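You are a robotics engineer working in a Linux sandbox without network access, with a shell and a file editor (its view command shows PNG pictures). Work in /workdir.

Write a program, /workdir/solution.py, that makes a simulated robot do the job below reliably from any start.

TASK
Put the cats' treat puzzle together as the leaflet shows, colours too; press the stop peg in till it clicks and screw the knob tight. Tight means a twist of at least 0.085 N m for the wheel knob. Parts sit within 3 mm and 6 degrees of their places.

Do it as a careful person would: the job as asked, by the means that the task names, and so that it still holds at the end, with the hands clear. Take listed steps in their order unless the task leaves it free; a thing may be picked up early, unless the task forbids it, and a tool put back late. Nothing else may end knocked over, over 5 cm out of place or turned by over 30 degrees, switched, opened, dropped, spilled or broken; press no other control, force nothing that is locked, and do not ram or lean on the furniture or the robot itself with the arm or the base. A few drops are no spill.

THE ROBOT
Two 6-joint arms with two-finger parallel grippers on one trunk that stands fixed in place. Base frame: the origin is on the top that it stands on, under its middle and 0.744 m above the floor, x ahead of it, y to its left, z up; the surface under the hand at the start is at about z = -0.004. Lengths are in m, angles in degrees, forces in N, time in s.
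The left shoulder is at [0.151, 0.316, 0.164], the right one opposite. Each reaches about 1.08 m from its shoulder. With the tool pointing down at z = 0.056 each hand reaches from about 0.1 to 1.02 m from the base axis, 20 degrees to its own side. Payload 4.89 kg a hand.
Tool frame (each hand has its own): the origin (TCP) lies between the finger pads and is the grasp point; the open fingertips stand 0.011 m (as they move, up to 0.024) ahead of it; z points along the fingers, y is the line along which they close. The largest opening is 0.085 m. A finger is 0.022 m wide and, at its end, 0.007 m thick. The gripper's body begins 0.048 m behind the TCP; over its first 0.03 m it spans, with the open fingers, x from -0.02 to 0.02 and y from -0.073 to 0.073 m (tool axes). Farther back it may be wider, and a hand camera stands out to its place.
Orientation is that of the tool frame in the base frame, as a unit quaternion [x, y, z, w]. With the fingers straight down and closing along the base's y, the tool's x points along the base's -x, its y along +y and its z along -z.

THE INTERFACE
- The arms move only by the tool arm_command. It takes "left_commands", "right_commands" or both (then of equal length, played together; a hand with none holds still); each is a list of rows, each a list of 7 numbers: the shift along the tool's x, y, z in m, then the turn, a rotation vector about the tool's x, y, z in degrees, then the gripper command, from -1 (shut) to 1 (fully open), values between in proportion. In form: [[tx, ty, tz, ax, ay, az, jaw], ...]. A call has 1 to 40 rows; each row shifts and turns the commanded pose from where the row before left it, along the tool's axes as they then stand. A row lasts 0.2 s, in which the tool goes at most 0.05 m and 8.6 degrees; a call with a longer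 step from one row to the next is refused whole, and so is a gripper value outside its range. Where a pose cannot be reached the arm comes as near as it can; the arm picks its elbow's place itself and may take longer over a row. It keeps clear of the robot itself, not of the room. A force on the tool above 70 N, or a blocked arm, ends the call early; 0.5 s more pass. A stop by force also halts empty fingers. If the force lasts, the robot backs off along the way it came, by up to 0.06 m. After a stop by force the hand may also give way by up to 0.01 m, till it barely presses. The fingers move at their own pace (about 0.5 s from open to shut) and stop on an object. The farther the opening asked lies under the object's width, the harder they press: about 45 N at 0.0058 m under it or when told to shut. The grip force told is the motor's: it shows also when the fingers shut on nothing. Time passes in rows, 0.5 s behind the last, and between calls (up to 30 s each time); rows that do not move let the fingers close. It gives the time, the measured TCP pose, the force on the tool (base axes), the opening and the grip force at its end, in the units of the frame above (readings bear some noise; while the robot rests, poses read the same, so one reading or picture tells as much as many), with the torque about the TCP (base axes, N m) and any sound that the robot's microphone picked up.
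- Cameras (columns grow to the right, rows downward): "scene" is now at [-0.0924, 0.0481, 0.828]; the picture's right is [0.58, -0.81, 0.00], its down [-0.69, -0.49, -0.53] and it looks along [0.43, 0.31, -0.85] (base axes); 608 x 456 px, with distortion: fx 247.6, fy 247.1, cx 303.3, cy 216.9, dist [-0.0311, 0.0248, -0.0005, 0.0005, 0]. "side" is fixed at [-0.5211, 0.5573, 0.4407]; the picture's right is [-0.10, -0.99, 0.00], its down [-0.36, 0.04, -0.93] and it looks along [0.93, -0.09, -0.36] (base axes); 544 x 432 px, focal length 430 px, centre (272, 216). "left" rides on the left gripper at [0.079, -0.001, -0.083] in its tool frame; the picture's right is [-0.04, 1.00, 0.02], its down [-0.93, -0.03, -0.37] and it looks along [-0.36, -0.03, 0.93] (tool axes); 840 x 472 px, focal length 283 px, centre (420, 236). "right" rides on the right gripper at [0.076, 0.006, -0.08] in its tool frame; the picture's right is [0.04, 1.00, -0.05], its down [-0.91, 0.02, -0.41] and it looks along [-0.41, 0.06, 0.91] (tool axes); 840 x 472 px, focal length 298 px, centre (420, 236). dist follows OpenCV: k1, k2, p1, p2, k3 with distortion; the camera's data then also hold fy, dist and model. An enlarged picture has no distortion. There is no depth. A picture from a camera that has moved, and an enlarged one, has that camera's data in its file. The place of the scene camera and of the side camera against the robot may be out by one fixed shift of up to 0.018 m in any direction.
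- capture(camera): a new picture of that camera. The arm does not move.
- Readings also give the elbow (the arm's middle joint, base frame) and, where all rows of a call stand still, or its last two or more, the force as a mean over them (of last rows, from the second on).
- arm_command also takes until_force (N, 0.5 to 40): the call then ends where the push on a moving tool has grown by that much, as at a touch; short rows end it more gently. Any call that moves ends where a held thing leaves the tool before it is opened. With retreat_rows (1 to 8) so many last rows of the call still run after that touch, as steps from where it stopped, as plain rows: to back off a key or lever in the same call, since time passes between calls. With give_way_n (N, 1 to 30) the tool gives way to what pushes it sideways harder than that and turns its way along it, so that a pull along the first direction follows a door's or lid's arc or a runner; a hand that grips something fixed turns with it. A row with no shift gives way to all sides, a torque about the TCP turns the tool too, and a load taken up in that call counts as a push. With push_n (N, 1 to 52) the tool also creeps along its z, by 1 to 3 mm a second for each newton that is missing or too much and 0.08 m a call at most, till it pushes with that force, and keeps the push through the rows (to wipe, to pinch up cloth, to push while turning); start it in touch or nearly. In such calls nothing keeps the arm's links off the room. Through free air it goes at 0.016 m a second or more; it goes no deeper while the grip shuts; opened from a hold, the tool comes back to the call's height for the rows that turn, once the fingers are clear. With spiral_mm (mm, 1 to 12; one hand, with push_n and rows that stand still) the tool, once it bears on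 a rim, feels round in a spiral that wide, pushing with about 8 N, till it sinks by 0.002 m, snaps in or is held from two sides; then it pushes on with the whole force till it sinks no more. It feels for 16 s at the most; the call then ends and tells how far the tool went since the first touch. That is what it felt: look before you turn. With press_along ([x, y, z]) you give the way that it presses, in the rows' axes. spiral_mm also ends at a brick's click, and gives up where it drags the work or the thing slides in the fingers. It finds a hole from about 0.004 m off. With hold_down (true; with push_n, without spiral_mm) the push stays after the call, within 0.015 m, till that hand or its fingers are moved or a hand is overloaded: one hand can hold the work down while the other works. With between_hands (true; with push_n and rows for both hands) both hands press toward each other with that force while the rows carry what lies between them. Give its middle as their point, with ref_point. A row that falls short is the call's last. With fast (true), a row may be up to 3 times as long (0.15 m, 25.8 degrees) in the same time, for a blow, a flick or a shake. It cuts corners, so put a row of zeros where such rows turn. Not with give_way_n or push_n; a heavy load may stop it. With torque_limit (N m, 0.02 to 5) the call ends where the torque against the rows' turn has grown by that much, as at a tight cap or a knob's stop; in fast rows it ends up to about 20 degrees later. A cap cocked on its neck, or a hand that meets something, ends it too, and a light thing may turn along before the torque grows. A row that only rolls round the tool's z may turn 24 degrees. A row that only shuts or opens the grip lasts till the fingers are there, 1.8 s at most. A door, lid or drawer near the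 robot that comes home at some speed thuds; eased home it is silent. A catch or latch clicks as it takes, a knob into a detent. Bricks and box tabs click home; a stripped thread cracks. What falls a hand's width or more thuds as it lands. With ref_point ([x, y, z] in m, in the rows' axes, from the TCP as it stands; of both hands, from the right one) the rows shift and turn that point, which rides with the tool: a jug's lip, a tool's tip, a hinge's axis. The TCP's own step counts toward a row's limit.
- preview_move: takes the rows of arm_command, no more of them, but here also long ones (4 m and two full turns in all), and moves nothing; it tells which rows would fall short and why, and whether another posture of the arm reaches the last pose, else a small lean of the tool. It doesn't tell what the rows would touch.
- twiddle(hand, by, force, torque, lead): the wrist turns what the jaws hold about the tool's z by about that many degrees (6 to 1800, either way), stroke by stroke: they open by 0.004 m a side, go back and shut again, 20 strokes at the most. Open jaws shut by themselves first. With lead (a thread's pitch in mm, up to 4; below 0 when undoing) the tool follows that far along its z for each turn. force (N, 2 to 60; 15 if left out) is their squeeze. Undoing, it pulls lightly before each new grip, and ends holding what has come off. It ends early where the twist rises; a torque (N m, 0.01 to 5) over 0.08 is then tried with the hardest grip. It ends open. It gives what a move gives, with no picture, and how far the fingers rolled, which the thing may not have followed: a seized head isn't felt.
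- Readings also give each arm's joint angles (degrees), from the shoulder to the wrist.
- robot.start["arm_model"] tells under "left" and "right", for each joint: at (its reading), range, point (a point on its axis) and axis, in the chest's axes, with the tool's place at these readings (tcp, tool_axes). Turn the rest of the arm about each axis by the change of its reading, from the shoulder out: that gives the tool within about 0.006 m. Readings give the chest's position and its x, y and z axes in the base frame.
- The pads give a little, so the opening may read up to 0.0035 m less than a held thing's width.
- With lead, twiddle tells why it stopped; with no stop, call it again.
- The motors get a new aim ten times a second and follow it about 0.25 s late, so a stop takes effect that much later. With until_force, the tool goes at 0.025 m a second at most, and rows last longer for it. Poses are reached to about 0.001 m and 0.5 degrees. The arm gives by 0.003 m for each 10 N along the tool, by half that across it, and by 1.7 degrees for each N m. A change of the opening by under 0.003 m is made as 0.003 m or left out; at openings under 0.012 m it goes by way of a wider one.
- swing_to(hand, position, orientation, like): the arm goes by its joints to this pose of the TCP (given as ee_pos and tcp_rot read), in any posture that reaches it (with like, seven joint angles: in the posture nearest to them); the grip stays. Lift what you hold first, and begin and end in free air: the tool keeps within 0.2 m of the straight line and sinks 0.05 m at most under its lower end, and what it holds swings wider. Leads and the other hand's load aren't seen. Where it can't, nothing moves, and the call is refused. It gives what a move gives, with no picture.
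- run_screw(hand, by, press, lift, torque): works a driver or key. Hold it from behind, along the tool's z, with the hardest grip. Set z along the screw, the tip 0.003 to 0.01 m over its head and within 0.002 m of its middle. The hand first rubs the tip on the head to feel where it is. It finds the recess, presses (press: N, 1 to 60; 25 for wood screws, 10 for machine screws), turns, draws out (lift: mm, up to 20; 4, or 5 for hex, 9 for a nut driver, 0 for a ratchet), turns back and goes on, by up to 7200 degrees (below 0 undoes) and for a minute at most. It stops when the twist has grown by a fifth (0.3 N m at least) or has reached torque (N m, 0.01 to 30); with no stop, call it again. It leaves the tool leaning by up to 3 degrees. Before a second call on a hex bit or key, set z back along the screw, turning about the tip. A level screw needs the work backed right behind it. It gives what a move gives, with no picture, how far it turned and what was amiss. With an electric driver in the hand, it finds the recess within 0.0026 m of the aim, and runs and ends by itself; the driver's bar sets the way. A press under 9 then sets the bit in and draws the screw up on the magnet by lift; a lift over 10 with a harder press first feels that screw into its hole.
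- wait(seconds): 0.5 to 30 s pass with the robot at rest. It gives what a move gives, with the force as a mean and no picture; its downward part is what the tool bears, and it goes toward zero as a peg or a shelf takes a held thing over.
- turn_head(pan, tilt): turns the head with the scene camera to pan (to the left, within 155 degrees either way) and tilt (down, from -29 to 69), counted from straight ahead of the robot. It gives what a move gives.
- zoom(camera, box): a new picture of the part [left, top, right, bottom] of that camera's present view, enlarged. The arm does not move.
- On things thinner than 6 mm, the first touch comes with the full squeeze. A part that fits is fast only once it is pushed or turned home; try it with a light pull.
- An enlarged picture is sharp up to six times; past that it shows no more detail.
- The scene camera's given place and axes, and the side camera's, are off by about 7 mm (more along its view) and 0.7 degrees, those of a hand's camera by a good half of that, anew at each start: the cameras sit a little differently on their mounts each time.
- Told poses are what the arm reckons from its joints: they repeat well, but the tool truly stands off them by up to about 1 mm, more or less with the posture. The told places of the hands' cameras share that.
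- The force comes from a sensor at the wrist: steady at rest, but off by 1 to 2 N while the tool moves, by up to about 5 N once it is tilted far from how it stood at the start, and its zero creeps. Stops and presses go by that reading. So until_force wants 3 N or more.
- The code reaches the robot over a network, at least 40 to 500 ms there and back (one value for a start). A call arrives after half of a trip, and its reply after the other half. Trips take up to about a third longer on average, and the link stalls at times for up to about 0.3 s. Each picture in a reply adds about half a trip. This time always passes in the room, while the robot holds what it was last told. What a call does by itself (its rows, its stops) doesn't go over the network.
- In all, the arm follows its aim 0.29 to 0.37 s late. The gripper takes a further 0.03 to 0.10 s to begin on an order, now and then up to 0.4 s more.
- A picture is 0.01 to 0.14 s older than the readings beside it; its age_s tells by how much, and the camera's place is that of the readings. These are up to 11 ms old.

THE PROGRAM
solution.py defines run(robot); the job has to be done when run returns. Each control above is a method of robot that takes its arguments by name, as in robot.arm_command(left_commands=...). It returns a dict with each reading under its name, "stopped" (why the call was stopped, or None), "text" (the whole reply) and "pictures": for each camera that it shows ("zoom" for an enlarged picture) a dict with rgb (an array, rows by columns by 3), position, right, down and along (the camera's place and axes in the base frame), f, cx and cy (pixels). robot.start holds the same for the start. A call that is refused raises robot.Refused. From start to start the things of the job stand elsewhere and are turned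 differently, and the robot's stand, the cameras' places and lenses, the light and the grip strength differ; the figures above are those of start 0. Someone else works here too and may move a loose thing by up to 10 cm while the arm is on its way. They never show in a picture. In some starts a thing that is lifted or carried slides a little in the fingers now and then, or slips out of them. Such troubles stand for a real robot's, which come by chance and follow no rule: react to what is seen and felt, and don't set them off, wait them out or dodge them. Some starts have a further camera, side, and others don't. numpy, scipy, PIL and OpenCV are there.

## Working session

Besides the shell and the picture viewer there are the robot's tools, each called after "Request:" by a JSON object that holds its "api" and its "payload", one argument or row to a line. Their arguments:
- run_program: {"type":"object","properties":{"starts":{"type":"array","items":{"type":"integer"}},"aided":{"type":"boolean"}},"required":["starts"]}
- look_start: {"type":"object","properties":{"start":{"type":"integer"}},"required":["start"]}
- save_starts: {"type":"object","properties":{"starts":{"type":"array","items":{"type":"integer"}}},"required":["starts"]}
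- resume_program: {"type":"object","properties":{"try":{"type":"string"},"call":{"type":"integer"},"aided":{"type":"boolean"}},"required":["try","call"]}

Start 0 reads:
time_s: 0.0
left_ee_pos: [0.3941, 0.5331, 0.3298]
left_tcp_rot: [0.0, 1.0, 0.0, 0.0]
left_force: [0.0, 0.0, 0.0]
left_ft_torque: [0.0, 0.0, 0.0]
left_opening: 0.0853
left_grip_force: 0.1
left_joint angles: [-41.0, -22.9, 0.0, 110.5, 87.6, 90.0, -41.0]
left_elbow: [-0.0599, 0.306, 0.5561]
right_ee_pos: [0.4666, 0.0861, 0.3177]
right_tcp_rot: [0.0, 1.0, 0.0, 0.0]
right_force: [0.0, 0.0, 0.0]
right_ft_torque: [0.0, 0.0, 0.0]
right_opening: 0.0853
right_grip_force: 0.1
right_joint angles: [39.3, 19.7, 0.0, 71.0, 90.6, 90.0, 39.3]
right_elbow: [0.167, -0.3239, 0.5639]
chest position: [-0.0001, -0.0, 0.1641]
chest axes: [[1.0, 0.0004, 0.0], [-0.0004, 1.0, 0.0], [0.0, 0.0, 1.0]]
head pan, tilt: [35.4, 57.8]
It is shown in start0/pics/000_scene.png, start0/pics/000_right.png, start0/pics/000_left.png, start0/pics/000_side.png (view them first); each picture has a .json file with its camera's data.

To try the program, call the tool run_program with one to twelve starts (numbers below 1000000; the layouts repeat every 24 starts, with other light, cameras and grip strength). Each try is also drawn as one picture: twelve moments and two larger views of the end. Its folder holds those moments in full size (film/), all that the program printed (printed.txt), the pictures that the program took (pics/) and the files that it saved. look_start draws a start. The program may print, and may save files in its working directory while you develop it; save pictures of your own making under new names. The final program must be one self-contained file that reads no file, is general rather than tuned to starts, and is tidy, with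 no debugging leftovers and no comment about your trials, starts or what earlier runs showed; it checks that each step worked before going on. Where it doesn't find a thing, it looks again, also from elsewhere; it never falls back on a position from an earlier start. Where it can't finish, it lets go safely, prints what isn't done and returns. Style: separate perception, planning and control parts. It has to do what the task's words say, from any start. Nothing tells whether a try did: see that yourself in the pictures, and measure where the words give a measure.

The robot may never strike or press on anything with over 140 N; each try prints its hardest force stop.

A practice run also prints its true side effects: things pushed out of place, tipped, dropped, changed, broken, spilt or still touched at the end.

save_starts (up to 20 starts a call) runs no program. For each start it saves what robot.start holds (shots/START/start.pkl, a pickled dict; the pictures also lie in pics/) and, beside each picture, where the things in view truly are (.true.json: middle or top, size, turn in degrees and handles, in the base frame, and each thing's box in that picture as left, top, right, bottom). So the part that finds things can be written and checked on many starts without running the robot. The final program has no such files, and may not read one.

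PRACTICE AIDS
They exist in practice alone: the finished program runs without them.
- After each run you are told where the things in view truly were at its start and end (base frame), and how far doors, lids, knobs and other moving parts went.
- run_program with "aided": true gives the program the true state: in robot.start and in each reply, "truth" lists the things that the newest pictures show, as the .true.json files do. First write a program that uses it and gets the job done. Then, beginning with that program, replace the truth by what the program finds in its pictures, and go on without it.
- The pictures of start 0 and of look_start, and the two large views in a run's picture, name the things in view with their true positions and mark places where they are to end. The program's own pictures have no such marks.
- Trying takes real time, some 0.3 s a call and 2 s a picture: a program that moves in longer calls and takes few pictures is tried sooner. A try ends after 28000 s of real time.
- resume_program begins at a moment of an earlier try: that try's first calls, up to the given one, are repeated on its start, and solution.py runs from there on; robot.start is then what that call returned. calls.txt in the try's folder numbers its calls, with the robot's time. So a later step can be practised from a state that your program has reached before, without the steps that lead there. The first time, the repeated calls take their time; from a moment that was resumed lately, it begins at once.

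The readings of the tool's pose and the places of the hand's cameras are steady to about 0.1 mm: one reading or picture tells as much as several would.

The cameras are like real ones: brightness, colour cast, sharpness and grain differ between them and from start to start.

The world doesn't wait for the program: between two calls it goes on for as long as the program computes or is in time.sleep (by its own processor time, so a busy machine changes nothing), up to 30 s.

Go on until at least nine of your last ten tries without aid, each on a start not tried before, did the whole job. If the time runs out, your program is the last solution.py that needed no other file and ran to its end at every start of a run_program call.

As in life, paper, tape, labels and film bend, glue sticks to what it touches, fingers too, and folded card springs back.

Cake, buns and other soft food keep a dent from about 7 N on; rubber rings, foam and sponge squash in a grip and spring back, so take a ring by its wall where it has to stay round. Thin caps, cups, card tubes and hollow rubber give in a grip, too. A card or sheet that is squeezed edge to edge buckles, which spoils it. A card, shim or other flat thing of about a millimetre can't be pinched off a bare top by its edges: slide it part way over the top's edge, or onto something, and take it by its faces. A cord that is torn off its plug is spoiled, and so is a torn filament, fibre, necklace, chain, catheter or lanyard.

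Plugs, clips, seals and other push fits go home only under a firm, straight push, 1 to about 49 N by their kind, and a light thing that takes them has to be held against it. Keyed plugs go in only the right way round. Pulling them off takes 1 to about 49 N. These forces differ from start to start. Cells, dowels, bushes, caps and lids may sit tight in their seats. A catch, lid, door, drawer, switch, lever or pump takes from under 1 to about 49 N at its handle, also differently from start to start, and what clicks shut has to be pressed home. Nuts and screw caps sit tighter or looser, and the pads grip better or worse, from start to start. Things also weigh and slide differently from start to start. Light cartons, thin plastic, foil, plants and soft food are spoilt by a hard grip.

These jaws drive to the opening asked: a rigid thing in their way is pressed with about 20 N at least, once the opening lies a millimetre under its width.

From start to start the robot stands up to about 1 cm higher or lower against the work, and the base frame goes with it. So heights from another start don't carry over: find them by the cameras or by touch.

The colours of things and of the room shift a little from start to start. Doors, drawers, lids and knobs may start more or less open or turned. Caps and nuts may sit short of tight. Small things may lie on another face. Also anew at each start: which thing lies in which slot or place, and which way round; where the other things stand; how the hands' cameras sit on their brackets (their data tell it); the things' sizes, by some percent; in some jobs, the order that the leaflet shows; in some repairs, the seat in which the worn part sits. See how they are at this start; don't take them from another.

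```bash
cd /workdir; ls -laR . | head -60; cat start0/pics/*.json; nproc; free -g; python3 -c "import cv2, scipy, numpy; print(cv2.__version__, scipy.__version__, numpy.__version__)"
```

```text
.:
total 16
drwxr-xr-x  4 agent agent 4096 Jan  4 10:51 .
drwxr-xr-x 22 root  root  4096 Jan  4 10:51 ..
drwxr-xr-x  2 agent agent 4096 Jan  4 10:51 pics
drwxr-xr-x  3 agent agent 4096 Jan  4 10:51 start0

./pics:
total 8
drwxr-xr-x 2 agent agent 4096 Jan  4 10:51 .
drwxr-xr-x 4 agent agent 4096 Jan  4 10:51 ..

./start0:
total 12
drwxr-xr-x 3 agent agent 4096 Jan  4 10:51 .
drwxr-xr-x 4 agent agent 4096 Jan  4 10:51 ..
drwxr-xr-x 2 agent agent 4096 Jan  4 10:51 pics

./start0/pics:
total 1784
drwxr-xr-x 2 agent agent   4096 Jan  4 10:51 .
drwxr-xr-x 3 agent agent   4096 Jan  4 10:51 ..
-rw-r--r-- 1 agent agent    200 Jan  1  1970 000_left.json
-rw-r--r-- 1 agent agent 532408 Jan  1  1970 000_left.png
-rw-r--r-- 1 agent agent    197 Jan  1  1970 000_right.json
-rw-r--r-- 1 agent agent 577250 Jan  1  1970 000_right.png
-rw-r--r-- 1 agent agent    276 Jan  1  1970 000_scene.json
-rw-r--r-- 1 agent agent 390790 Jan  1  1970 000_scene.png
-rw-r--r-- 1 agent agent    199 Jan  1  1970 000_side.json
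-rw-r--r-- 1 agent agent 298487 Jan  1  1970 000_side.png
{"position": [0.3149, 0.5326, 0.4135], "right": [0.0379, 0.9992, -0.0186], "down": [0.9305, -0.0286, 0.3651], "along": [0.3642, -0.0311, -0.9308], "f": 283.0, "cx": 420.0, "cy": 236.0, "age_s": 0.087}{"position": [0.3902, 0.0915, 0.3983], "right": [-0.0418, 0.9979, 0.0497], "down": [0.9132, 0.0179, 0.4072], "along": [0.4055, 0.0624, -0.912], "f": 298.5, "cx": 420.0, "cy": 236.0, "age_s": 0.075}{"position": [-0.0924, 0.0481, 0.828], "right": [0.5798, -0.8147, 0.0], "down": [-0.6894, -0.4906, -0.5329], "along": [0.4341, 0.309, -0.8462], "f": 247.6, "cx": 303.3, "cy": 216.9, "fy": 247.1, "dist": [-0.0311, 0.0248, -0.0005, 0.0005, 0], "model": "radial", "age_s": 0.073}{"position": [-0.5211, 0.5573, 0.4407], "right": [-0.1005, -0.9949, 0.0], "down": [-0.3556, 0.0359, -0.934], "along": [0.9292, -0.0939, -0.3574], "f": 430.5, "cx": 272.0, "cy": 216.0, "age_s": 0.084}2
               total        used        free      shared  buff/cache   available
Mem:               3           0           3           0           0           3
Swap:              0           0           0
4.12.0 1.16.1 2.3.5
```

View /workdir/start0/pics/000_scene.png

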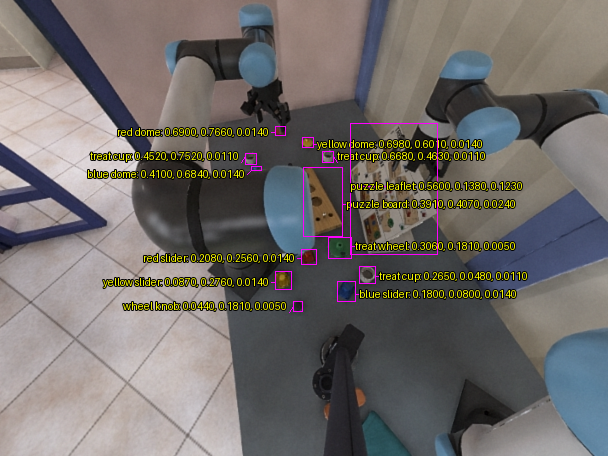

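View /workdir/start0/pics/000_right.png

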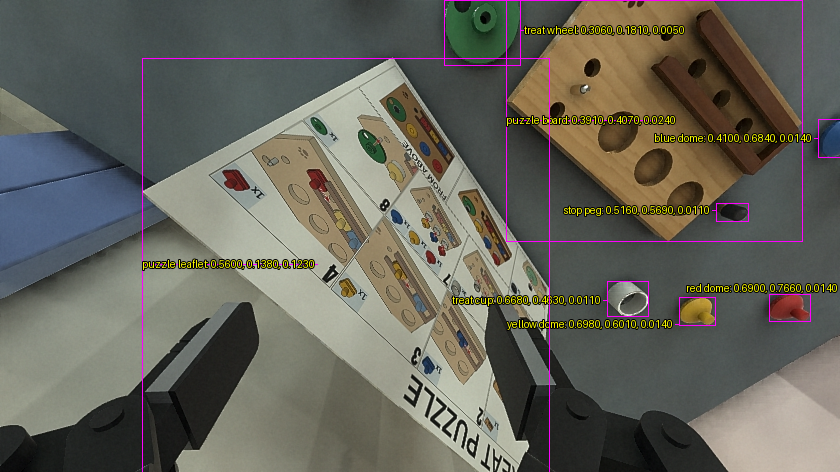

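View /workdir/start0/pics/000_left.png

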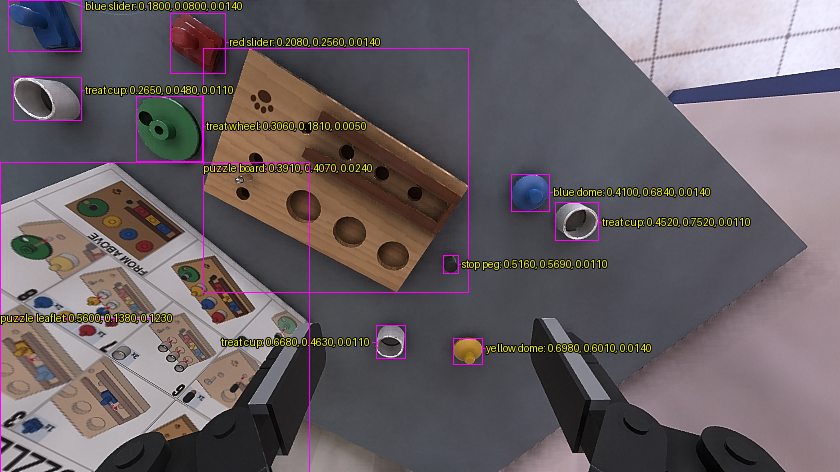

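View /workdir/start0/pics/000_side.png

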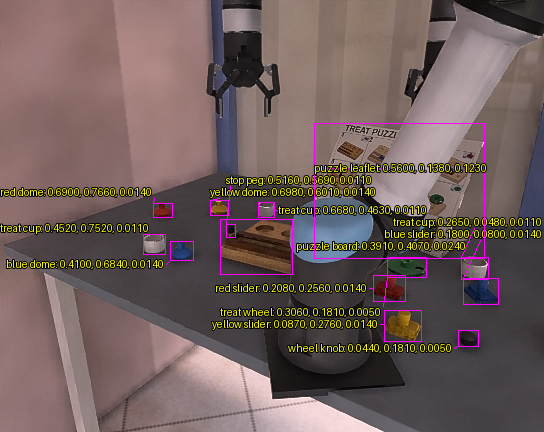

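Request:
{"api": "save_starts", "payload": {
  "starts": [0,1,2,3,4,5,6,7,8,9,10,11]
}}

```text
shots/0: start.pkl, pics/000_scene.true.json, pics/000_right.true.json, pics/000_left.true.json, pics/000_side.true.json
shots/1: start.pkl, pics/000_scene.true.json, pics/000_right.true.json, pics/000_left.true.json, pics/000_side.true.json
shots/2: start.pkl, pics/000_scene.true.json, pics/000_right.true.json, pics/000_left.true.json, pics/000_side.true.json
shots/3: start.pkl, pics/000_scene.true.json, pics/000_right.true.json, pics/000_left.true.json, pics/000_side.true.json
shots/4: start.pkl, pics/000_scene.true.json, pics/000_right.true.json, pics/000_left.true.json, pics/000_side.true.json
shots/5: start.pkl, pics/000_scene.true.json, pics/000_right.true.json, pics/000_left.true.json, pics/000_side.true.json
shots/6: start.pkl, pics/000_scene.true.json, pics/000_right.true.json, pics/000_left.true.json, pics/000_side.true.json
shots/7: start.pkl, pics/000_scene.true.json, pics/000_right.true.json, pics/000_left.true.json, pics/000_side.true.json
shots/8: start.pkl, pics/000_scene.true.json, pics/000_right.true.json, pics/000_left.true.json, pics/000_side.true.json
shots/9: start.pkl, pics/000_scene.true.json, pics/000_right.true.json, pics/000_left.true.json, pics/000_side.true.json
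shots/10: start.pkl, pics/000_scene.true.json, pics/000_right.true.json, pics/000_left.true.json, pics/000_side.true.json
shots/11: start.pkl, pics/000_scene.true.json, pics/000_right.true.json, pics/000_left.true.json, pics/000_side.true.json
```

Request:
{"api": "save_starts", "payload": {
  "starts": [12,13,14,15,16,17,18,19,20,21,22,23]
}}

```text
shots/12: start.pkl, pics/000_scene.true.json, pics/000_right.true.json, pics/000_left.true.json, pics/000_side.true.json
shots/13: start.pkl, pics/000_scene.true.json, pics/000_right.true.json, pics/000_left.true.json, pics/000_side.true.json
shots/14: start.pkl, pics/000_scene.true.json, pics/000_right.true.json, pics/000_left.true.json, pics/000_side.true.json
shots/15: start.pkl, pics/000_scene.true.json, pics/000_right.true.json, pics/000_left.true.json, pics/000_side.true.json
shots/16: start.pkl, pics/000_scene.true.json, pics/000_right.true.json, pics/000_left.true.json, pics/000_side.true.json
shots/17: start.pkl, pics/000_scene.true.json, pics/000_right.true.json, pics/000_left.true.json, pics/000_side.true.json
shots/18: start.pkl, pics/000_scene.true.json, pics/000_right.true.json, pics/000_left.true.json, pics/000_side.true.json
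shots/19: start.pkl, pics/000_scene.true.json, pics/000_right.true.json, pics/000_left.true.json, pics/000_side.true.json
shots/20: start.pkl, pics/000_scene.true.json, pics/000_right.true.json, pics/000_left.true.json, pics/000_side.true.json
shots/21: start.pkl, pics/000_scene.true.json, pics/000_right.true.json, pics/000_left.true.json, pics/000_side.true.json
shots/22: start.pkl, pics/000_scene.true.json, pics/000_right.true.json, pics/000_left.true.json, pics/000_side.true.json
shots/23: start.pkl, pics/000_scene.true.json, pics/000_right.true.json, pics/000_left.true.json, pics/000_side.true.json
```

```bash
cd /workdir; ls shots/0/pics; cat shots/0/pics/000_scene.true.json; echo; python3 -c "
import pickle
s=pickle.load(open('shots/0/start.pkl','rb'))
for k,v in s.items():
    if k=='pictures':
        for c,p in v.items(): print(c,{a:(b.shape if a=='rgb' else b) for a,b in p.items()})
    else: print(k,repr(v))
"
```

```text
000_left.json
000_left.png
000_left.true.json
000_right.json
000_right.png
000_right.true.json
000_scene.json
000_scene.png
000_scene.true.json
000_side.json
000_side.png
000_side.true.json
{"time_s": 0.0, "things": [{"name": "puzzle board", "centre": [0.391, 0.407, 0.024], "size": [0.314, 0.199, 0.056], "yaw": -124.0, "tilt": 0, "foot_top_z": [-0.004, 0.052], "box": [303, 167, 342, 236]}, {"name": "blue slider", "centre": [0.18, 0.08, 0.014], "size": [0.052, 0.046, 0.036], "yaw": -177.0, "tilt": 0, "foot_top_z": [-0.004, 0.031], "box": [337, 281, 355, 301]}, {"name": "treat cup", "centre": [0.265, 0.048, 0.011], "size": [0.048, 0.048, 0.031], "yaw": -135.0, "tilt": 0, "foot_top_z": [-0.004, 0.027], "box": [359, 266, 375, 283]}, {"name": "blue dome", "centre": [0.41, 0.684, 0.014], "size": [0.052, 0.052, 0.037], "yaw": -142.0, "tilt": 0, "foot_top_z":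 [-0.004, 0.032], "box": [251, 166, 261, 170]}, {"name": "yellow slider", "centre": [0.087, 0.276, 0.014], "size": [0.052, 0.046, 0.036], "yaw": -127.0, "tilt": 0, "foot_top_z": [-0.004, 0.031], "box": [275, 271, 291, 289]}, {"name": "treat cup", "centre": [0.668, 0.463, 0.011], "size": [0.048, 0.048, 0.031], "yaw": -104.0, "tilt": 0, "foot_top_z": [-0.004, 0.027], "box": [322, 151, 333, 162]}, {"name": "yellow dome", "centre": [0.698, 0.601, 0.014], "size": [0.052, 0.052, 0.037], "yaw": -134.0, "tilt": 0, "foot_top_z": [-0.004, 0.032], "box": [302, 137, 313, 147]}, {"name": "red slider", "centre": [0.208, 0.256, 0.014], "size": [0.052, 0.046, 0.036], "yaw": -126.0, "tilt": 0, "foot_top_z": [-0.004, 0.031], "box": [301, 249, 316, 264]}, {"name": "treat cup", "centre": [0.452, 0.752, 0.011], "size": [0.048, 0.048, 0.031], "yaw": -126.0, "tilt": 0, "foot_top_z": [-0.004, 0.027], "box": [245, 153, 256, 164]}, {"name": "red dome", "centre": [0.69, 0.766, 0.014], "size": [0.052, 0.052, 0.037], "yaw": -118.0, "tilt": 0, "foot_top_z": [-0.004, 0.032], "box": [275, 126, 285, 135]}, {"name": "treat wheel", "centre": [0.306, 0.181, 0.005], "size": [0.084, 0.082, 0.019], "yaw": -123.0, "tilt": 0, "foot_top_z": [-0.004, 0.015], "box": [328, 237, 351, 258]}, {"name": "stop peg", "centre": [0.516, 0.569, 0.011], "size": [0.021, 0.021, 0.031], "yaw": -106.0, "tilt": 0, "foot_top_z": [-0.004, 0.027]}, {"name": "wheel knob", "centre": [0.044, 0.181, 0.005], "size": [0.028, 0.028, 0.018], "yaw": 173.0, "tilt": 0, "foot_top_z": [-0.004, 0.014], "box": [293, 301, 302, 311]}, {"name": "puzzle leaflet", "centre": [0.56, 0.138, 0.123], "size": [0.402, 0.184, 0.254], "yaw": -141.0, "tilt": 0, "foot_top_z": [-0.004, 0.25], "box": [350, 123, 437, 254]}]}
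stopped None
text 'time_s: 0.0\nleft_ee_pos: [0.3941, 0.5331, 0.3298]\nleft_tcp_rot: [0.0, 1.0, 0.0, 0.0]\nleft_force: [0.0, 0.0, 0.0]\nleft_ft_torque: [0.0, 0.0, 0.0]\nleft_opening: 0.0853\nleft_grip_force: 0.1\nleft_joint angles: [-41.0, -22.9, 0.0, 110.5, 87.6, 90.0, -41.0]\nleft_elbow: [-0.0599, 0.306, 0.5561]\nright_ee_pos: [0.4666, 0.0861, 0.3177]\nright_tcp_rot: [0.0, 1.0, 0.0, 0.0]\nright_force: [0.0, 0.0, 0.0]\nright_ft_torque: [0.0, 0.0, 0.0]\nright_opening: 0.0853\nright_grip_force: 0.1\nright_joint angles: [39.3, 19.7, 0.0, 71.0, 90.6, 90.0, 39.3]\nright_elbow: [0.167, -0.3239, 0.5639]\nchest position: [-0.0001, -0.0, 0.1641]\nchest axes: [[1.0, 0.0004, 0.0], [-0.0004, 1.0, 0.0], [0.0, 0.0, 1.0]]\nhead pan, tilt: [35.4, 57.8]'
time_s 0.0
left_ee_pos [0.3941, 0.5331, 0.3298]
left_tcp_rot [0.0, 1.0, 0.0, 0.0]
left_force [0.0, 0.0, 0.0]
left_ft_torque [0.0, 0.0, 0.0]
left_opening 0.0853
left_grip_force 0.1
left_joint angles [-41.0, -22.9, 0.0, 110.5, 87.6, 90.0, -41.0]
left_elbow [-0.0599, 0.306, 0.5561]
right_ee_pos [0.4666, 0.0861, 0.3177]
right_tcp_rot [0.0, 1.0, 0.0, 0.0]
right_force [0.0, 0.0, 0.0]
right_ft_torque [0.0, 0.0, 0.0]
right_opening 0.0853
right_grip_force 0.1
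right_joint angles [39.3, 19.7, 0.0, 71.0, 90.6, 90.0, 39.3]
right_elbow [0.167, -0.3239, 0.5639]
chest position [-0.0001, -0.0, 0.1641]
chest axes [[1.0, 0.0004, 0.0], [-0.0004, 1.0, 0.0], [0.0, 0.0, 1.0]]
head pan, tilt [35.4, 57.8]
scene {'position': array([-0.0924,  0.0481,  0.828 ]), 'right': array([ 0.5798, -0.8147,  0.    ]), 'down': array([-0.6894, -0.4906, -0.5329]), 'along': array([ 0.4341,  0.309 , -0.8462]), 'f': 247.6, 'cx': 303.3, 'cy': 216.9, 'fy': 247.1, 'dist': array([-0.0311,  0.0248, -0.0005,  0.0005,  0.    ]), 'model': 'radial', 'age_s': 0.073, 'rgb': (456, 608, 3)}
right {'position': array([0.3902, 0.0915, 0.3983]), 'right': array([-0.0418,  0.9979,  0.0497]), 'down': array([0.9132, 0.0179, 0.4072]), 'along': array([ 0.4055,  0.0624, -0.912 ]), 'f': 298.5, 'cx': 420.0, 'cy': 236.0, 'age_s': 0.075, 'rgb': (472, 840, 3)}
left {'position': array([0.3149, 0.5326, 0.4135]), 'right': array([ 0.0379,  0.9992, -0.0186]), 'down': array([ 0.9305, -0.0286,  0.3651]), 'along': array([ 0.3642, -0.0311, -0.9308]), 'f': 283.0, 'cx': 420.0, 'cy': 236.0, 'age_s': 0.087, 'rgb': (472, 840, 3)}
side {'position': array([-0.5211,  0.5573,  0.4407]), 'right': array([-0.1005, -0.9949,  0.    ]), 'down': array([-0.3556,  0.0359, -0.934 ]), 'along': array([ 0.9292, -0.0939, -0.3574]), 'f': 430.5, 'cx': 272.0, 'cy': 216.0, 'age_s': 0.084, 'rgb': (432, 544, 3)}
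arm_model {'left': {'at': [-40.99, -22.89, 0.0, 110.5, 87.64, 90.0, -41.03], 'range': [[-170.0, 170.0], [-95.0, 112.0], [0.0, 0.0], [2.0, 164.0], [-66.0, 273.0], [-170.0, 170.0], [-175.0, 175.0]], 'point': [[0.06, 0.42, 0.0], [0.1505, 0.3158, 0.0], [0.1505, 0.3158, 0.0], [-0.0602, 0.3063, 0.3916], [0.2355, 0.5632, 0.4079], [0.3188, 0.4674, 0.4079], [0.3943, 0.533, 0.3079]], 'axis': [[0.0, 0.0, -1.0], [-0.656, 0.7548, 0.0], [0.0, 0.0, 0.0], [-0.656, 0.7548, 0.0], [0.656, -0.7548, 0.0], [0.7548, 0.656, 0.0005], [-0.0003, -0.0003, 1.0]], 'slides': [False, False, False, False, False, False, False], 'tcp': [0.3943, 0.533, 0.1659], 'tool_axes': [[-1.0, 0.0006, -0.0003], [0.0006, 1.0, 0.0003], [0.0003, 0.0003, -1.0]]}, 'right': {'at': [39.3, 19.69, 0.0, 70.95, 90.63, 89.98, 39.27], 'range': [[-170.0, 170.0], [-95.0, 112.0], [0.0, 0.0], [2.0, 164.0], [-66.0, 273.0], [-170.0, 170.0], [-175.0, 175.0]], 'point': [[0.06, -0.42, 0.0], [-0.0274, -0.3132, 0.0], [-0.0274, -0.3132, 0.0], [0.1664, -0.3239, 0.4002], [0.4697, -0.0756, 0.3958], [0.3893, 0.0226, 0.3958], [0.4666, 0.086, 0.2958]], 'axis': [[0.0, 0.0, 1.0], [-0.6333, 0.7739, 0.0], [0.0, 0.0, 0.0], [-0.6333, 0.7739, 0.0], [0.6333, -0.7739, 0.0], [-0.7739, -0.6333, 0.0002], [-0.0005, 0.0002, -1.0]], 'slides': [False, False, False, False, False, False, False], 'tcp': [0.4666, 0.086, 0.1537], 'tool_axes': [[-1.0, -0.0004, 0.0005], [-0.0004, 1.0, 0.0002], [-0.0005, 0.0002, -1.0]]}}
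```

```bash
cd /workdir; cat > tr.py <<'E'
import json,glob,pickle
def truth(s):
    out=[]
    for f in glob.glob(f'shots/{s}/pics/*.true.json'):
        for t in json.load(open(f))['things']:
            if not any(o['name']==t['name'] and o['centre']==t['centre'] for o in out): out.append(t)
    return out
if __name__=='__main__':
  for s in range(24):
    st=pickle.load(open(f'shots/{s}/start.pkl','rb'))
    print('==',s,st['left_ee_pos'],st['right_ee_pos'],st['left_tcp_rot'],st['head pan, tilt'],list(st['pictures']),st['chest position'])
    for t in sorted(truth(s),key=lambda t:t['name']):
        if s<3 or t['name'] in('puzzle board','puzzle leaflet') or t['tilt']!=0 or not any(k in t['name'] for k in('slider','dome','cup','wheel','peg')):
            print('  ',t['name'],t['centre'],t['size'],t['yaw'],t['tilt'],t['foot_top_z'],{k:v for k,v in t.items() if k not in('name','centre','size','yaw','tilt','foot_top_z','box')})
E
python3 tr.py
```

```text
== 0 [0.3941, 0.5331, 0.3298] [0.4666, 0.0861, 0.3177] [0.0, 1.0, 0.0, 0.0] [35.4, 57.8] ['scene', 'right', 'left', 'side'] [-0.0001, -0.0, 0.1641]
   blue dome [0.41, 0.684, 0.014] [0.052, 0.052, 0.037] -142.0 0 [-0.004, 0.032] {}
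   blue slider [0.18, 0.08, 0.014] [0.052, 0.046, 0.036] -177.0 0 [-0.004, 0.031] {}
   puzzle board [0.391, 0.407, 0.024] [0.314, 0.199, 0.056] -124.0 0 [-0.004, 0.052] {}
   puzzle leaflet [0.56, 0.138, 0.123] [0.402, 0.184, 0.254] -141.0 0 [-0.004, 0.25] {}
   red dome [0.69, 0.766, 0.014] [0.052, 0.052, 0.037] -118.0 0 [-0.004, 0.032] {}
   red slider [0.208, 0.256, 0.014] [0.052, 0.046, 0.036] -126.0 0 [-0.004, 0.031] {}
   stop peg [0.516, 0.569, 0.011] [0.021, 0.021, 0.031] -106.0 0 [-0.004, 0.027] {}
   treat cup [0.265, 0.048, 0.011] [0.048, 0.048, 0.031] -135.0 0 [-0.004, 0.027] {}
   treat cup [0.668, 0.463, 0.011] [0.048, 0.048, 0.031] -104.0 0 [-0.004, 0.027] {}
   treat cup [0.452, 0.752, 0.011] [0.048, 0.048, 0.031] -126.0 0 [-0.004, 0.027] {}
   treat wheel [0.306, 0.181, 0.005] [0.084, 0.082, 0.019] -123.0 0 [-0.004, 0.015] {}
   wheel knob [0.044, 0.181, 0.005] [0.028, 0.028, 0.018] 173.0 0 [-0.004, 0.014] {}
   yellow dome [0.698, 0.601, 0.014] [0.052, 0.052, 0.037] -134.0 0 [-0.004, 0.032] {}
   yellow slider [0.087, 0.276, 0.014] [0.052, 0.046, 0.036] -127.0 0 [-0.004, 0.031] {}
== 1 [0.4806, 0.4961, 0.3421] [0.4669, 0.0863, 0.2973] [0.0, 1.0, 0.0, 0.0] [31.7, 58.5] ['scene', 'right', 'left', 'side'] [-0.0002, -0.0, 0.1639]
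   blue dome [0.213, 0.225, 0.013] [0.052, 0.052, 0.037] -150.0 0 [-0.005, 0.032] {}
   blue slider [0.482, 0.618, 0.013] [0.052, 0.046, 0.036] -58.0 0 [-0.005, 0.03] {}
   puzzle board [0.458, 0.379, 0.023] [0.315, 0.199, 0.056] -132.0 0 [-0.005, 0.051] {}
   puzzle leaflet [0.702, 0.188, 0.127] [0.418, 0.192, 0.264] -126.0 0 [-0.005, 0.259] {}
   red dome [0.722, 0.502, 0.013] [0.052, 0.052, 0.037] -108.0 0 [-0.005, 0.032] {}
   red slider [0.094, 0.287, 0.013] [0.052, 0.046, 0.036] -169.0 0 [-0.005, 0.03] {}
   stop peg [0.184, 0.136, 0.011] [0.021, 0.021, 0.031] -119.0 0 [-0.005, 0.026] {}
   treat cup [0.682, 0.596, 0.011] [0.048, 0.048, 0.031] -87.0 0 [-0.005, 0.026] {}
   treat cup [0.111, 0.202, 0.011] [0.048, 0.048, 0.031] -177.0 0 [-0.005, 0.026] {}
   treat cup [0.542, 0.714, 0.011] [0.048, 0.048, 0.031] -94.0 0 [-0.005, 0.026] {}
   treat wheel [0.295, 0.158, 0.004] [0.084, 0.082, 0.019] -149.0 0 [-0.005, 0.014] {}
   wheel knob [0.114, 0.062, 0.004] [0.028, 0.028, 0.018] -132.0 0 [-0.005, 0.013] {}
   yellow dome [0.696, 0.691, 0.013] [0.052, 0.052, 0.037] -131.0 0 [-0.005, 0.032] {}
   yellow slider [0.589, 0.58, 0.013] [0.052, 0.046, 0.036] 30.0 0 [-0.005, 0.03] {}
== 2 [0.3505, 0.8908, 0.3124] [0.4668, 0.0871, 0.3177] [0.001, 1.0, 0.001, 0.0] [47.7, 62.0] ['scene', 'right', 'left', 'side'] [-0.0, -0.0001, 0.164]
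   blue dome [0.626, 0.515, 0.012] [0.052, 0.052, 0.037] -111.0 0 [-0.006, 0.03] {}
   blue slider [0.212, 0.456, 0.011] [0.052, 0.046, 0.036] -179.0 0 [-0.006, 0.029] {}
   puzzle board [0.42, 0.414, 0.022] [0.315, 0.199, 0.056] -129.0 0 [-0.006, 0.05] {}
   puzzle leaflet [0.72, 0.299, 0.118] [0.395, 0.181, 0.25] -123.0 0 [-0.006, 0.243] {}
   red dome [0.722, 0.641, 0.012] [0.052, 0.052, 0.037] -113.0 0 [-0.006, 0.03] {}
   red slider [0.161, 0.351, 0.011] [0.052, 0.046, 0.036] -158.0 0 [-0.006, 0.029] {}
   stop peg [0.204, 0.067, 0.009] [0.021, 0.021, 0.031] -147.0 0 [-0.006, 0.025] {}
   treat cup [0.644, 0.579, 0.009] [0.048, 0.048, 0.031] -177.0 0 [-0.006, 0.025] {}
   treat cup [0.457, 0.713, 0.009] [0.048, 0.048, 0.031] -108.0 0 [-0.006, 0.025] {}
   treat cup [0.536, 0.634, 0.009] [0.048, 0.048, 0.031] -132.0 0 [-0.006, 0.025] {}
   treat wheel [0.287, 0.166, 0.003] [0.084, 0.082, 0.019] -81.0 0 [-0.006, 0.013] {}
   wheel knob [0.02, 0.109, 0.003] [0.028, 0.028, 0.018] -159.0 0 [-0.006, 0.011] {}
   yellow dome [0.383, 0.645, 0.012] [0.052, 0.052, 0.037] -118.0 0 [-0.006, 0.03] {}
   yellow slider [0.045, 0.182, 0.011] [0.052, 0.046, 0.036] 172.0 0 [-0.006, 0.029] {}
== 3 [0.3514, 0.8869, 0.3427] [0.4708, 0.06, 0.2438] [0.0, 1.0, 0.0, 0.0] [35.9, 62.8] ['scene', 'right', 'left', 'side'] [0.0002, -0.0, 0.1641]
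   puzzle board [0.359, 0.333, 0.025] [0.312, 0.198, 0.056] -127.0 0 [-0.003, 0.053] {}
   puzzle leaflet [0.571, 0.122, 0.132] [0.428, 0.196, 0.27] -139.0 0 [-0.003, 0.267] {}
== 4 [0.3846, 0.5209, 0.3421] [0.3854, 0.0471, 0.3247] [-0.001, 1.0, 0.0, 0.0] [32.4, 56.8] ['scene', 'right', 'left', 'side'] [-0.0002, 0.0, 0.164]
   puzzle board [0.39, 0.313, 0.02] [0.283, 0.179, 0.051] -126.0 0 [-0.005, 0.046] {}
   puzzle leaflet [0.699, 0.24, 0.133] [0.437, 0.201, 0.276] -118.0 0 [-0.005, 0.271] {}
== 5 [0.3138, 0.7863, 0.2474] [0.3876, 0.0217, 0.3453] [0.0, 1.0, 0.0, 0.0] [45.4, 68.8] ['scene', 'right', 'left', 'side'] [-0.0, -0.0, 0.1641]
   puzzle board [0.298, 0.266, 0.02] [0.281, 0.178, 0.05] -133.0 0 [-0.005, 0.045] {}
   puzzle leaflet [0.538, 0.136, 0.121] [0.399, 0.183, 0.252] -138.0 0 [-0.005, 0.247] {}
== 6 [0.4069, 0.5037, 0.3358] [0.4682, 0.0758, 0.257] [0.001, 1.0, 0.0, 0.0] [25.0, 57.6] ['scene', 'right', 'left', 'side'] [0.0001, -0.0001, 0.164]
   puzzle board [0.359, 0.313, 0.023] [0.297, 0.188, 0.053] -122.0 0 [-0.003, 0.05] {}
   puzzle leaflet [0.587, 0.154, 0.13] [0.421, 0.193, 0.266] -128.0 0 [-0.003, 0.263] {}
== 7 [0.4518, 0.4766, 0.2477] [0.3884, 0.0176, 0.3528] [-0.001, 1.0, 0.0, 0.002] [13.4, 69.6] ['scene', 'right', 'left', 'side'] [0.0001, 0.0001, 0.164]
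   puzzle board [0.252, 0.257, 0.024] [0.288, 0.183, 0.052] -126.0 0 [-0.002, 0.05] {}
   puzzle leaflet [0.457, -0.026, 0.142] [0.454, 0.208, 0.287] -141.0 0 [-0.002, 0.285] {}
== 8 [0.3502, 0.8957, 0.3417] [0.47, 0.0658, 0.2807] [0.0, 1.0, 0.0, 0.0] [29.3, 63.8] ['scene', 'right', 'left', 'side'] [0.0002, 0.0001, 0.164]
   puzzle board [0.405, 0.387, 0.02] [0.321, 0.203, 0.057] -129.0 0 [-0.009, 0.048] {}
   puzzle leaflet [0.579, 0.181, 0.127] [0.431, 0.198, 0.272] -130.0 0 [-0.009, 0.263] {}
== 9 [0.3854, 0.5445, 0.2641] [0.3856, 0.0426, 0.331] [0.0, 1.0, 0.0, -0.001] [23.0, 60.4] ['scene', 'right', 'left', 'side'] [-0.0001, 0.0, 0.164]
   puzzle board [0.466, 0.305, 0.023] [0.292, 0.185, 0.052] -115.0 0 [-0.003, 0.049] {}
   puzzle leaflet [0.658, 0.146, 0.135] [0.437, 0.2, 0.276] -131.0 0 [-0.003, 0.273] {}
== 10 [0.5562, 0.0718, 0.3156] [0.6372, -0.4567, 0.3066] [0.0, 1.0, 0.0, 0.0] [17.9, 68.8] ['scene', 'right', 'left', 'side'] [0.0001, -0.0002, 0.164]
   puzzle board [0.245, 0.055, 0.019] [0.284, 0.18, 0.051] -90.0 0 [-0.006, 0.045] {}
   puzzle leaflet [0.606, 0.056, 0.128] [0.426, 0.195, 0.269] -90.0 0 [-0.006, 0.263] {}
== 11 [0.2073, 0.9186, 0.3196] [0.386, 0.0451, 0.2987] [0.0, 1.0, 0.0, 0.0] [40.1, 62.5] ['scene', 'right', 'left', 'side'] [-0.0, -0.0001, 0.1642]
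   puzzle board [0.413, 0.414, 0.023] [0.316, 0.2, 0.057] -131.0 0 [-0.005, 0.052] {}
   puzzle leaflet [0.651, 0.292, 0.134] [0.439, 0.201, 0.277] -127.0 0 [-0.005, 0.272] {}
== 12 [0.2072, 0.9201, 0.2914] [0.4746, 0.0129, 0.2797] [0.001, 1.0, 0.0, -0.001] [22.3, 62.5] ['scene', 'right', 'left', 'side'] [0.0001, -0.0, 0.1641]
   puzzle board [0.26, 0.346, 0.025] [0.284, 0.18, 0.051] -116.0 0 [0.0, 0.05] {}
   puzzle leaflet [0.544, 0.11, 0.124] [0.392, 0.18, 0.248] -118.0 0 [0.0, 0.247] {}
== 13 [0.4666, 0.6125, 0.3329] [0.4737, 0.0314, 0.255] [0.0, 1.0, 0.0, 0.0] [38.0, 55.3] ['scene', 'right', 'left', 'side'] [-0.0001, 0.0002, 0.1641]
   puzzle board [0.398, 0.302, 0.015] [0.277, 0.175, 0.049] -129.0 0 [-0.009, 0.04] {}
   puzzle leaflet [0.633, 0.167, 0.124] [0.421, 0.193, 0.266] -144.0 0 [-0.009, 0.257] {}
== 14 [0.4448, 0.4975, 0.2744] [0.4746, 0.0061, 0.3212] [0.0, 1.0, 0.0, 0.0] [24.3, 59.9] ['scene', 'right', 'left', 'side'] [-0.0003, -0.0001, 0.1641]
   puzzle board [0.409, 0.344, 0.018] [0.291, 0.184, 0.052] -129.0 0 [-0.008, 0.044] {}
   puzzle leaflet [0.657, 0.256, 0.119] [0.403, 0.185, 0.254] -133.0 0 [-0.008, 0.246] {}
== 15 [0.4705, 0.4934, 0.3226] [0.4746, 0.0114, 0.278] [0.0, 1.0, 0.0, 0.0] [53.5, 60.8] ['scene', 'right', 'left', 'side'] [0.0001, 0.0001, 0.1641]
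   puzzle board [0.4, 0.386, 0.026] [0.301, 0.191, 0.054] -130.0 0 [-0.001, 0.053] {}
   puzzle leaflet [0.656, 0.202, 0.124] [0.395, 0.181, 0.25] -121.0 0 [-0.001, 0.249] {}
== 16 [0.3135, 0.7859, 0.2621] [0.385, 0.0534, 0.3228] [0.0, 1.0, 0.0, 0.0] [33.5, 62.1] ['scene', 'right', 'left', 'side'] [0.0001, -0.0001, 0.1639]
   puzzle board [0.312, 0.315, 0.025] [0.29, 0.184, 0.052] -128.0 0 [-0.001, 0.051] {}
   puzzle leaflet [0.497, 0.088, 0.126] [0.403, 0.185, 0.255] -121.0 0 [-0.001, 0.253] {}
== 17 [0.444, 0.4943, 0.3275] [0.4735, 0.028, 0.312] [0.0, 1.0, 0.0, 0.0] [43.0, 56.2] ['scene', 'right', 'left', 'side'] [-0.0002, -0.0001, 0.1641]
   puzzle board [0.388, 0.351, 0.024] [0.319, 0.202, 0.057] -126.0 0 [-0.004, 0.053] {}
   puzzle leaflet [0.634, 0.229, 0.129] [0.423, 0.194, 0.267] -117.0 0 [-0.004, 0.263] {}
== 18 [0.3514, 0.8899, 0.3304] [0.3884, 0.0116, 0.3418] [0.001, 1.0, 0.0, 0.0] [38.2, 61.5] ['scene', 'right', 'left', 'side'] [0.0001, 0.0001, 0.164]
   puzzle board [0.305, 0.397, 0.025] [0.306, 0.194, 0.055] -119.0 0 [-0.003, 0.052] {}
   puzzle leaflet [0.516, 0.194, 0.14] [0.451, 0.207, 0.285] -130.0 0 [-0.003, 0.282] {}
== 19 [0.2049, 0.7922, 0.2408] [0.4748, 0.0156, 0.321] [0.0, 1.0, 0.0, 0.0] [27.1, 68.8] ['scene', 'right', 'left', 'side'] [-0.0001, 0.0002, 0.164]
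   puzzle board [0.299, 0.201, 0.021] [0.283, 0.179, 0.051] -97.0 0 [-0.004, 0.046] {}
   puzzle leaflet [0.606, 0.083, 0.128] [0.42, 0.192, 0.265] -88.0 0 [-0.004, 0.261] {}
== 20 [0.3128, 0.7848, 0.279] [0.4732, 0.0367, 0.2607] [0.0, 1.0, 0.0, 0.0] [23.7, 60.5] ['scene', 'right', 'left', 'side'] [-0.0001, -0.0003, 0.164]
   puzzle board [0.27, 0.299, 0.017] [0.278, 0.176, 0.05] -134.0 0 [-0.008, 0.042] {}
   puzzle leaflet [0.606, 0.147, 0.135] [0.453, 0.208, 0.286] -119.0 0 [-0.008, 0.278] {}
== 21 [0.5766, 0.5174, 0.2469] [0.5604, -0.0018, 0.3244] [-0.001, 1.0, -0.001, 0.0] [11.3, 64.8] ['scene', 'right', 'left', 'side'] [-0.0001, -0.0002, 0.1641]
   puzzle board [0.293, 0.145, 0.017] [0.286, 0.181, 0.051] -98.0 0 [-0.008, 0.043] {}
   puzzle leaflet [0.576, 0.076, 0.116] [0.393, 0.18, 0.249] -81.0 0 [-0.008, 0.24] {}
== 22 [0.3067, 0.7799, 0.3076] [0.4672, 0.0839, 0.3284] [-0.001, 1.0, 0.0, 0.001] [29.4, 60.2] ['scene', 'right', 'left', 'side'] [0.0001, 0.0001, 0.1643]
   puzzle board [0.384, 0.227, 0.025] [0.278, 0.176, 0.05] -146.0 0 [0.0, 0.049] {}
   puzzle leaflet [0.622, 0.122, 0.136] [0.431, 0.197, 0.272] -149.0 0 [0.0, 0.272] {}
== 23 [0.3465, 0.5049, 0.3397] [0.3858, 0.0371, 0.3301] [0.0, 1.0, 0.0, 0.0] [23.5, 62.5] ['scene', 'right', 'left', 'side'] [0.0, -0.0001, 0.1639]
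   puzzle board [0.38, 0.338, 0.024] [0.278, 0.176, 0.05] -147.0 0 [-0.001, 0.048] {}
   puzzle leaflet [0.578, 0.142, 0.125] [0.398, 0.183, 0.252] -121.0 0 [-0.001, 0.25] {}
```

```bash
cd /workdir; python3 -c "
import cv2,numpy as np
ims=[cv2.imread(f'shots/{s}/pics/000_scene.png') for s in range(12)]
cv2.imwrite('pics/m.png',np.vstack([np.hstack(ims[i:i+3]) for i in range(0,12,3)]))
"
```

```text
(no output)
```

View /workdir/pics/m.png

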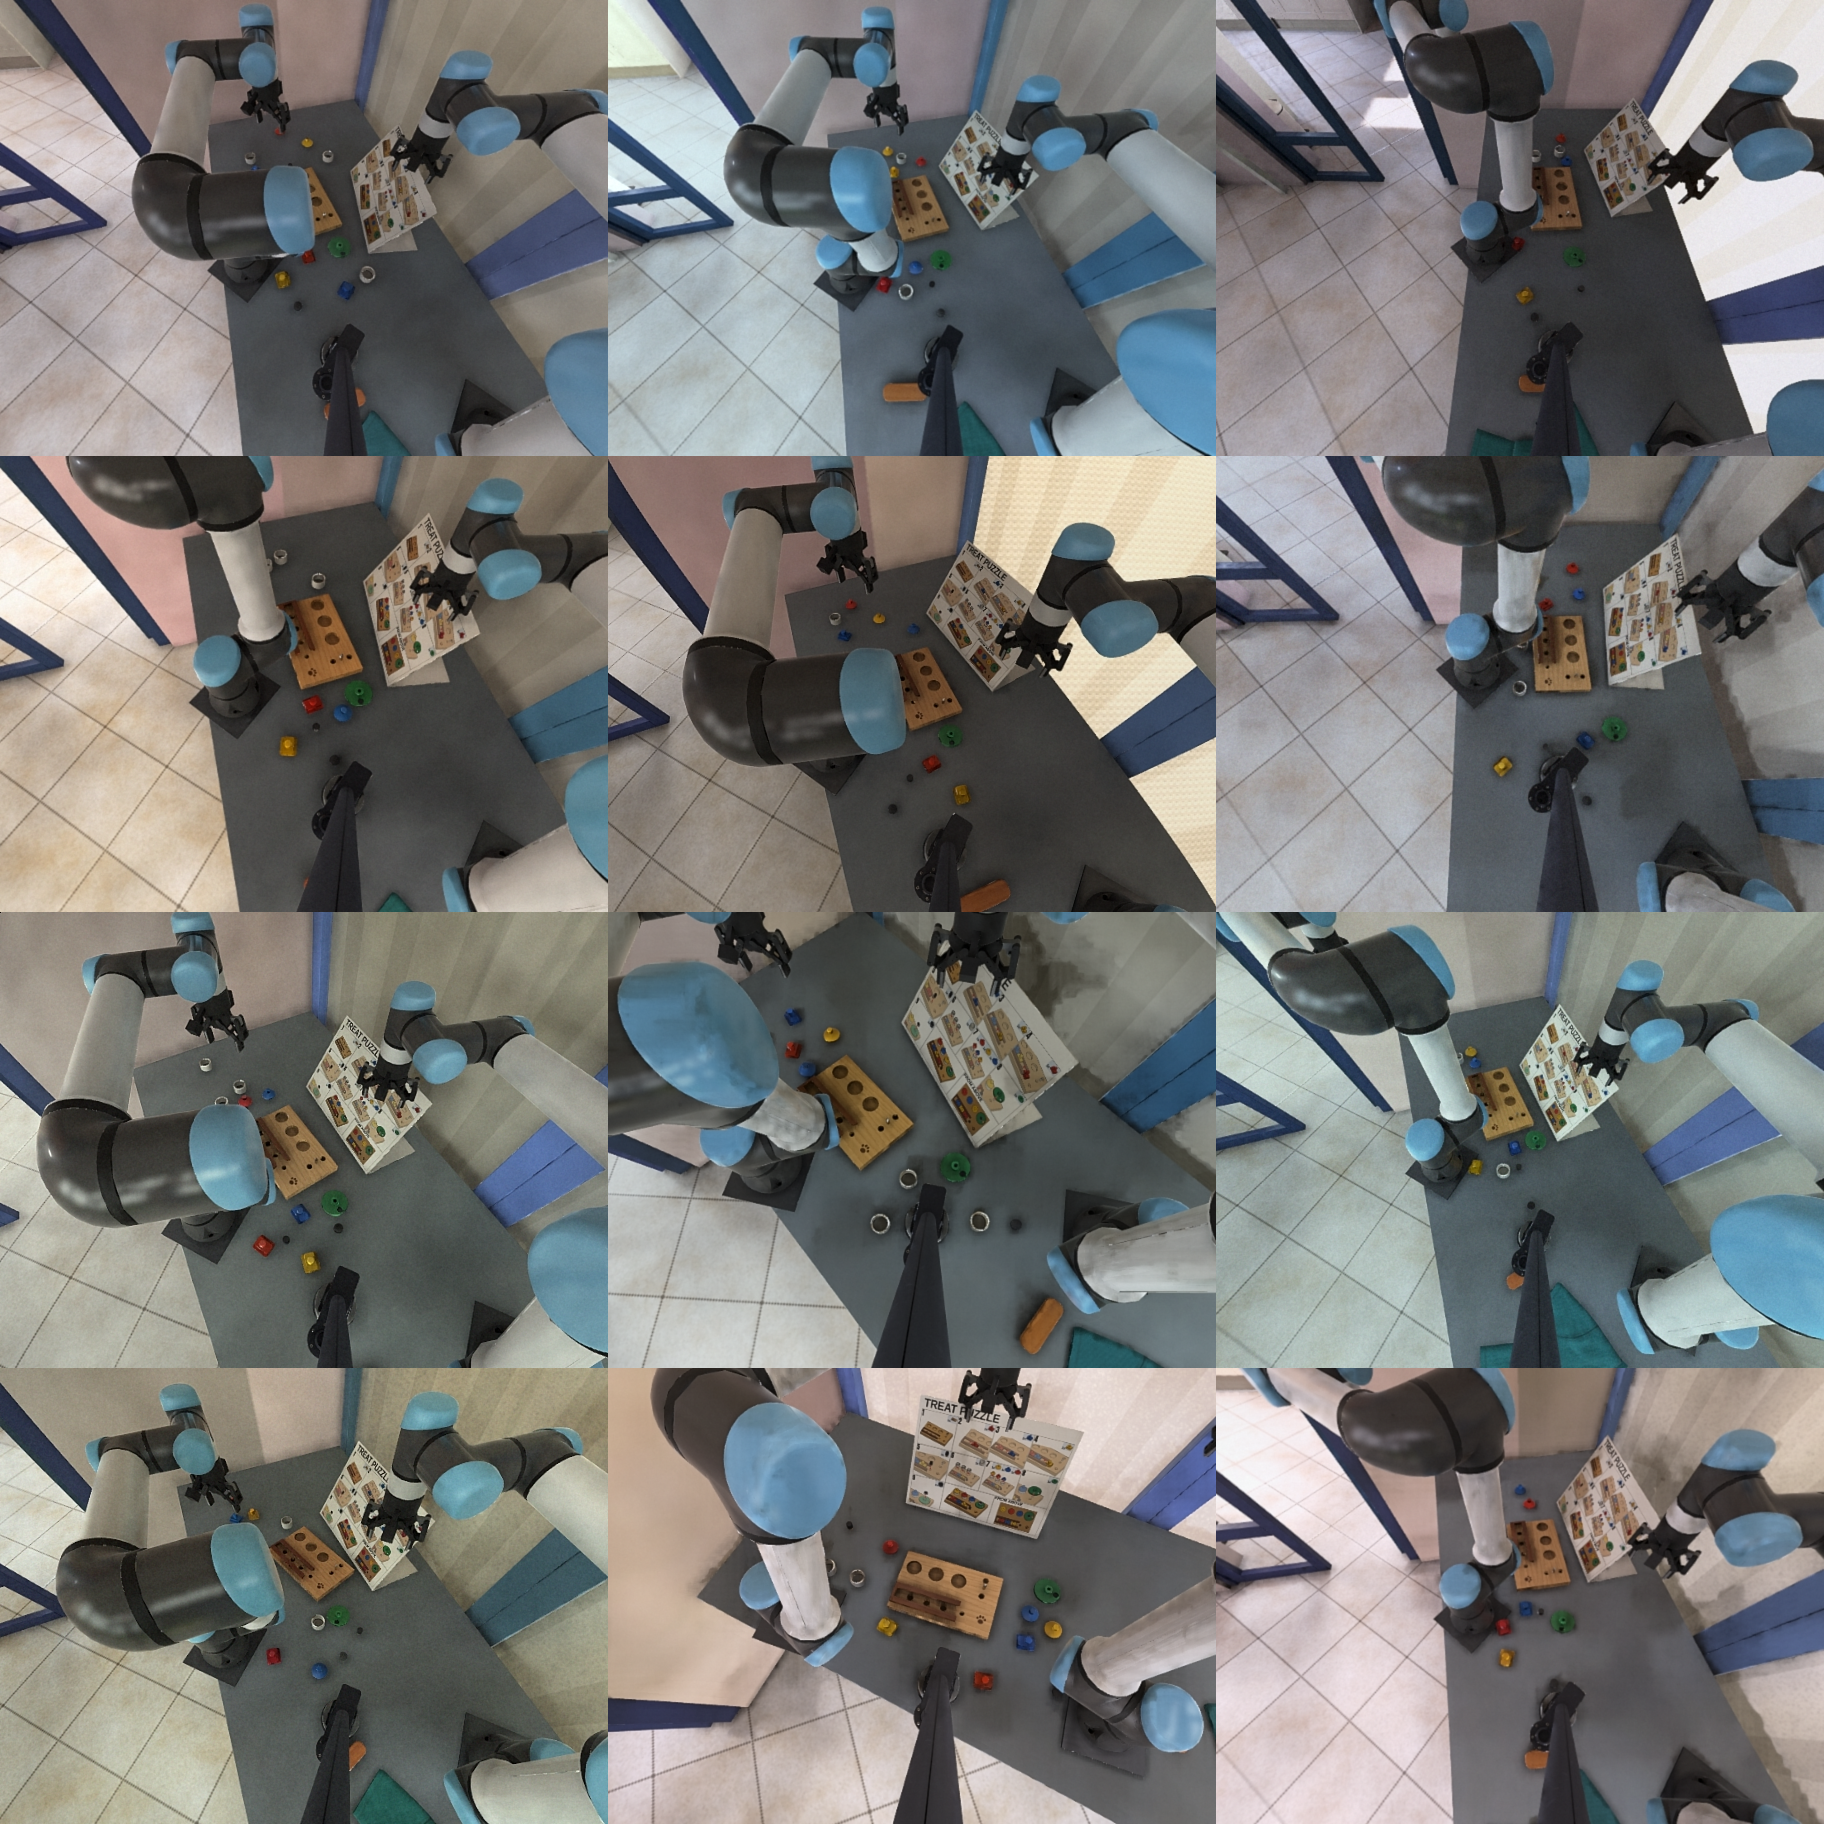

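```bash
cd /workdir; python3 -c "import matplotlib; print(matplotlib.__version__)"; pip list 2>/dev/null | head -50; cat > lay.py <<'E'
import cv2,numpy as np,pickle
from tr import truth
tiles=[]
S=300
def P(x,y): return (int(270-y*S),int(310-x*S))
col={'blue':(255,80,0),'red':(0,0,255),'yellow':(0,200,230),'cup':(150,150,150),'treat wheel':(0,160,0),'peg':(0,0,0),'knob':(120,0,120),'board':(60,120,180),'leaf':(100,100,100)}
for s in range(24):
    im=np.full((370,450,3),255,np.uint8)
    T=truth(s)
    for t in T:
        c=[v for k,v in col.items() if k in t['name']][0]
        x,y,_=t['centre'];a=np.radians(t['yaw']);w,h,_=t['size']
        if any(k in t['name'] for k in('board','leaf','slider')):
            pts=[P(x+np.cos(a)*i*w/2-np.sin(a)*j*h/2,y+np.sin(a)*i*w/2+np.cos(a)*j*h/2) for i,j in((1,1),(1,-1),(-1,-1),(-1,1))]
            cv2.polylines(im,[np.array(pts)],True,c,2)
        else: cv2.circle(im,P(x,y),int(w/2*S),c,-1)
    for b in((0.06,0.42),(0.06,-0.42)): cv2.circle(im,P(*b),int(.075*S),(0,0,0),1);cv2.circle(im,P(*b),int(.2*S),(200,200,200),1)
    cv2.circle(im,P(0,0),3,(0,0,0),1)
    cv2.putText(im,f'{s} n={len(T)}',(5,20),0,.6,(0,0,0),2)
    cv2.rectangle(im,(0,0),(449,369),(0,0,0))
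    tiles.append(im)
cv2.imwrite('pics/m.png',np.vstack([np.hstack(tiles[i:i+4]) for i in range(0,24,4)]))
E
python3 lay.py
```

```text
Traceback (most recent call last):
  File "<string>", line 1, in <module>
    import matplotlib; print(matplotlib.__version__)
    ^^^^^^^^^^^^^^^^^
ModuleNotFoundError: No module named 'matplotlib'
```

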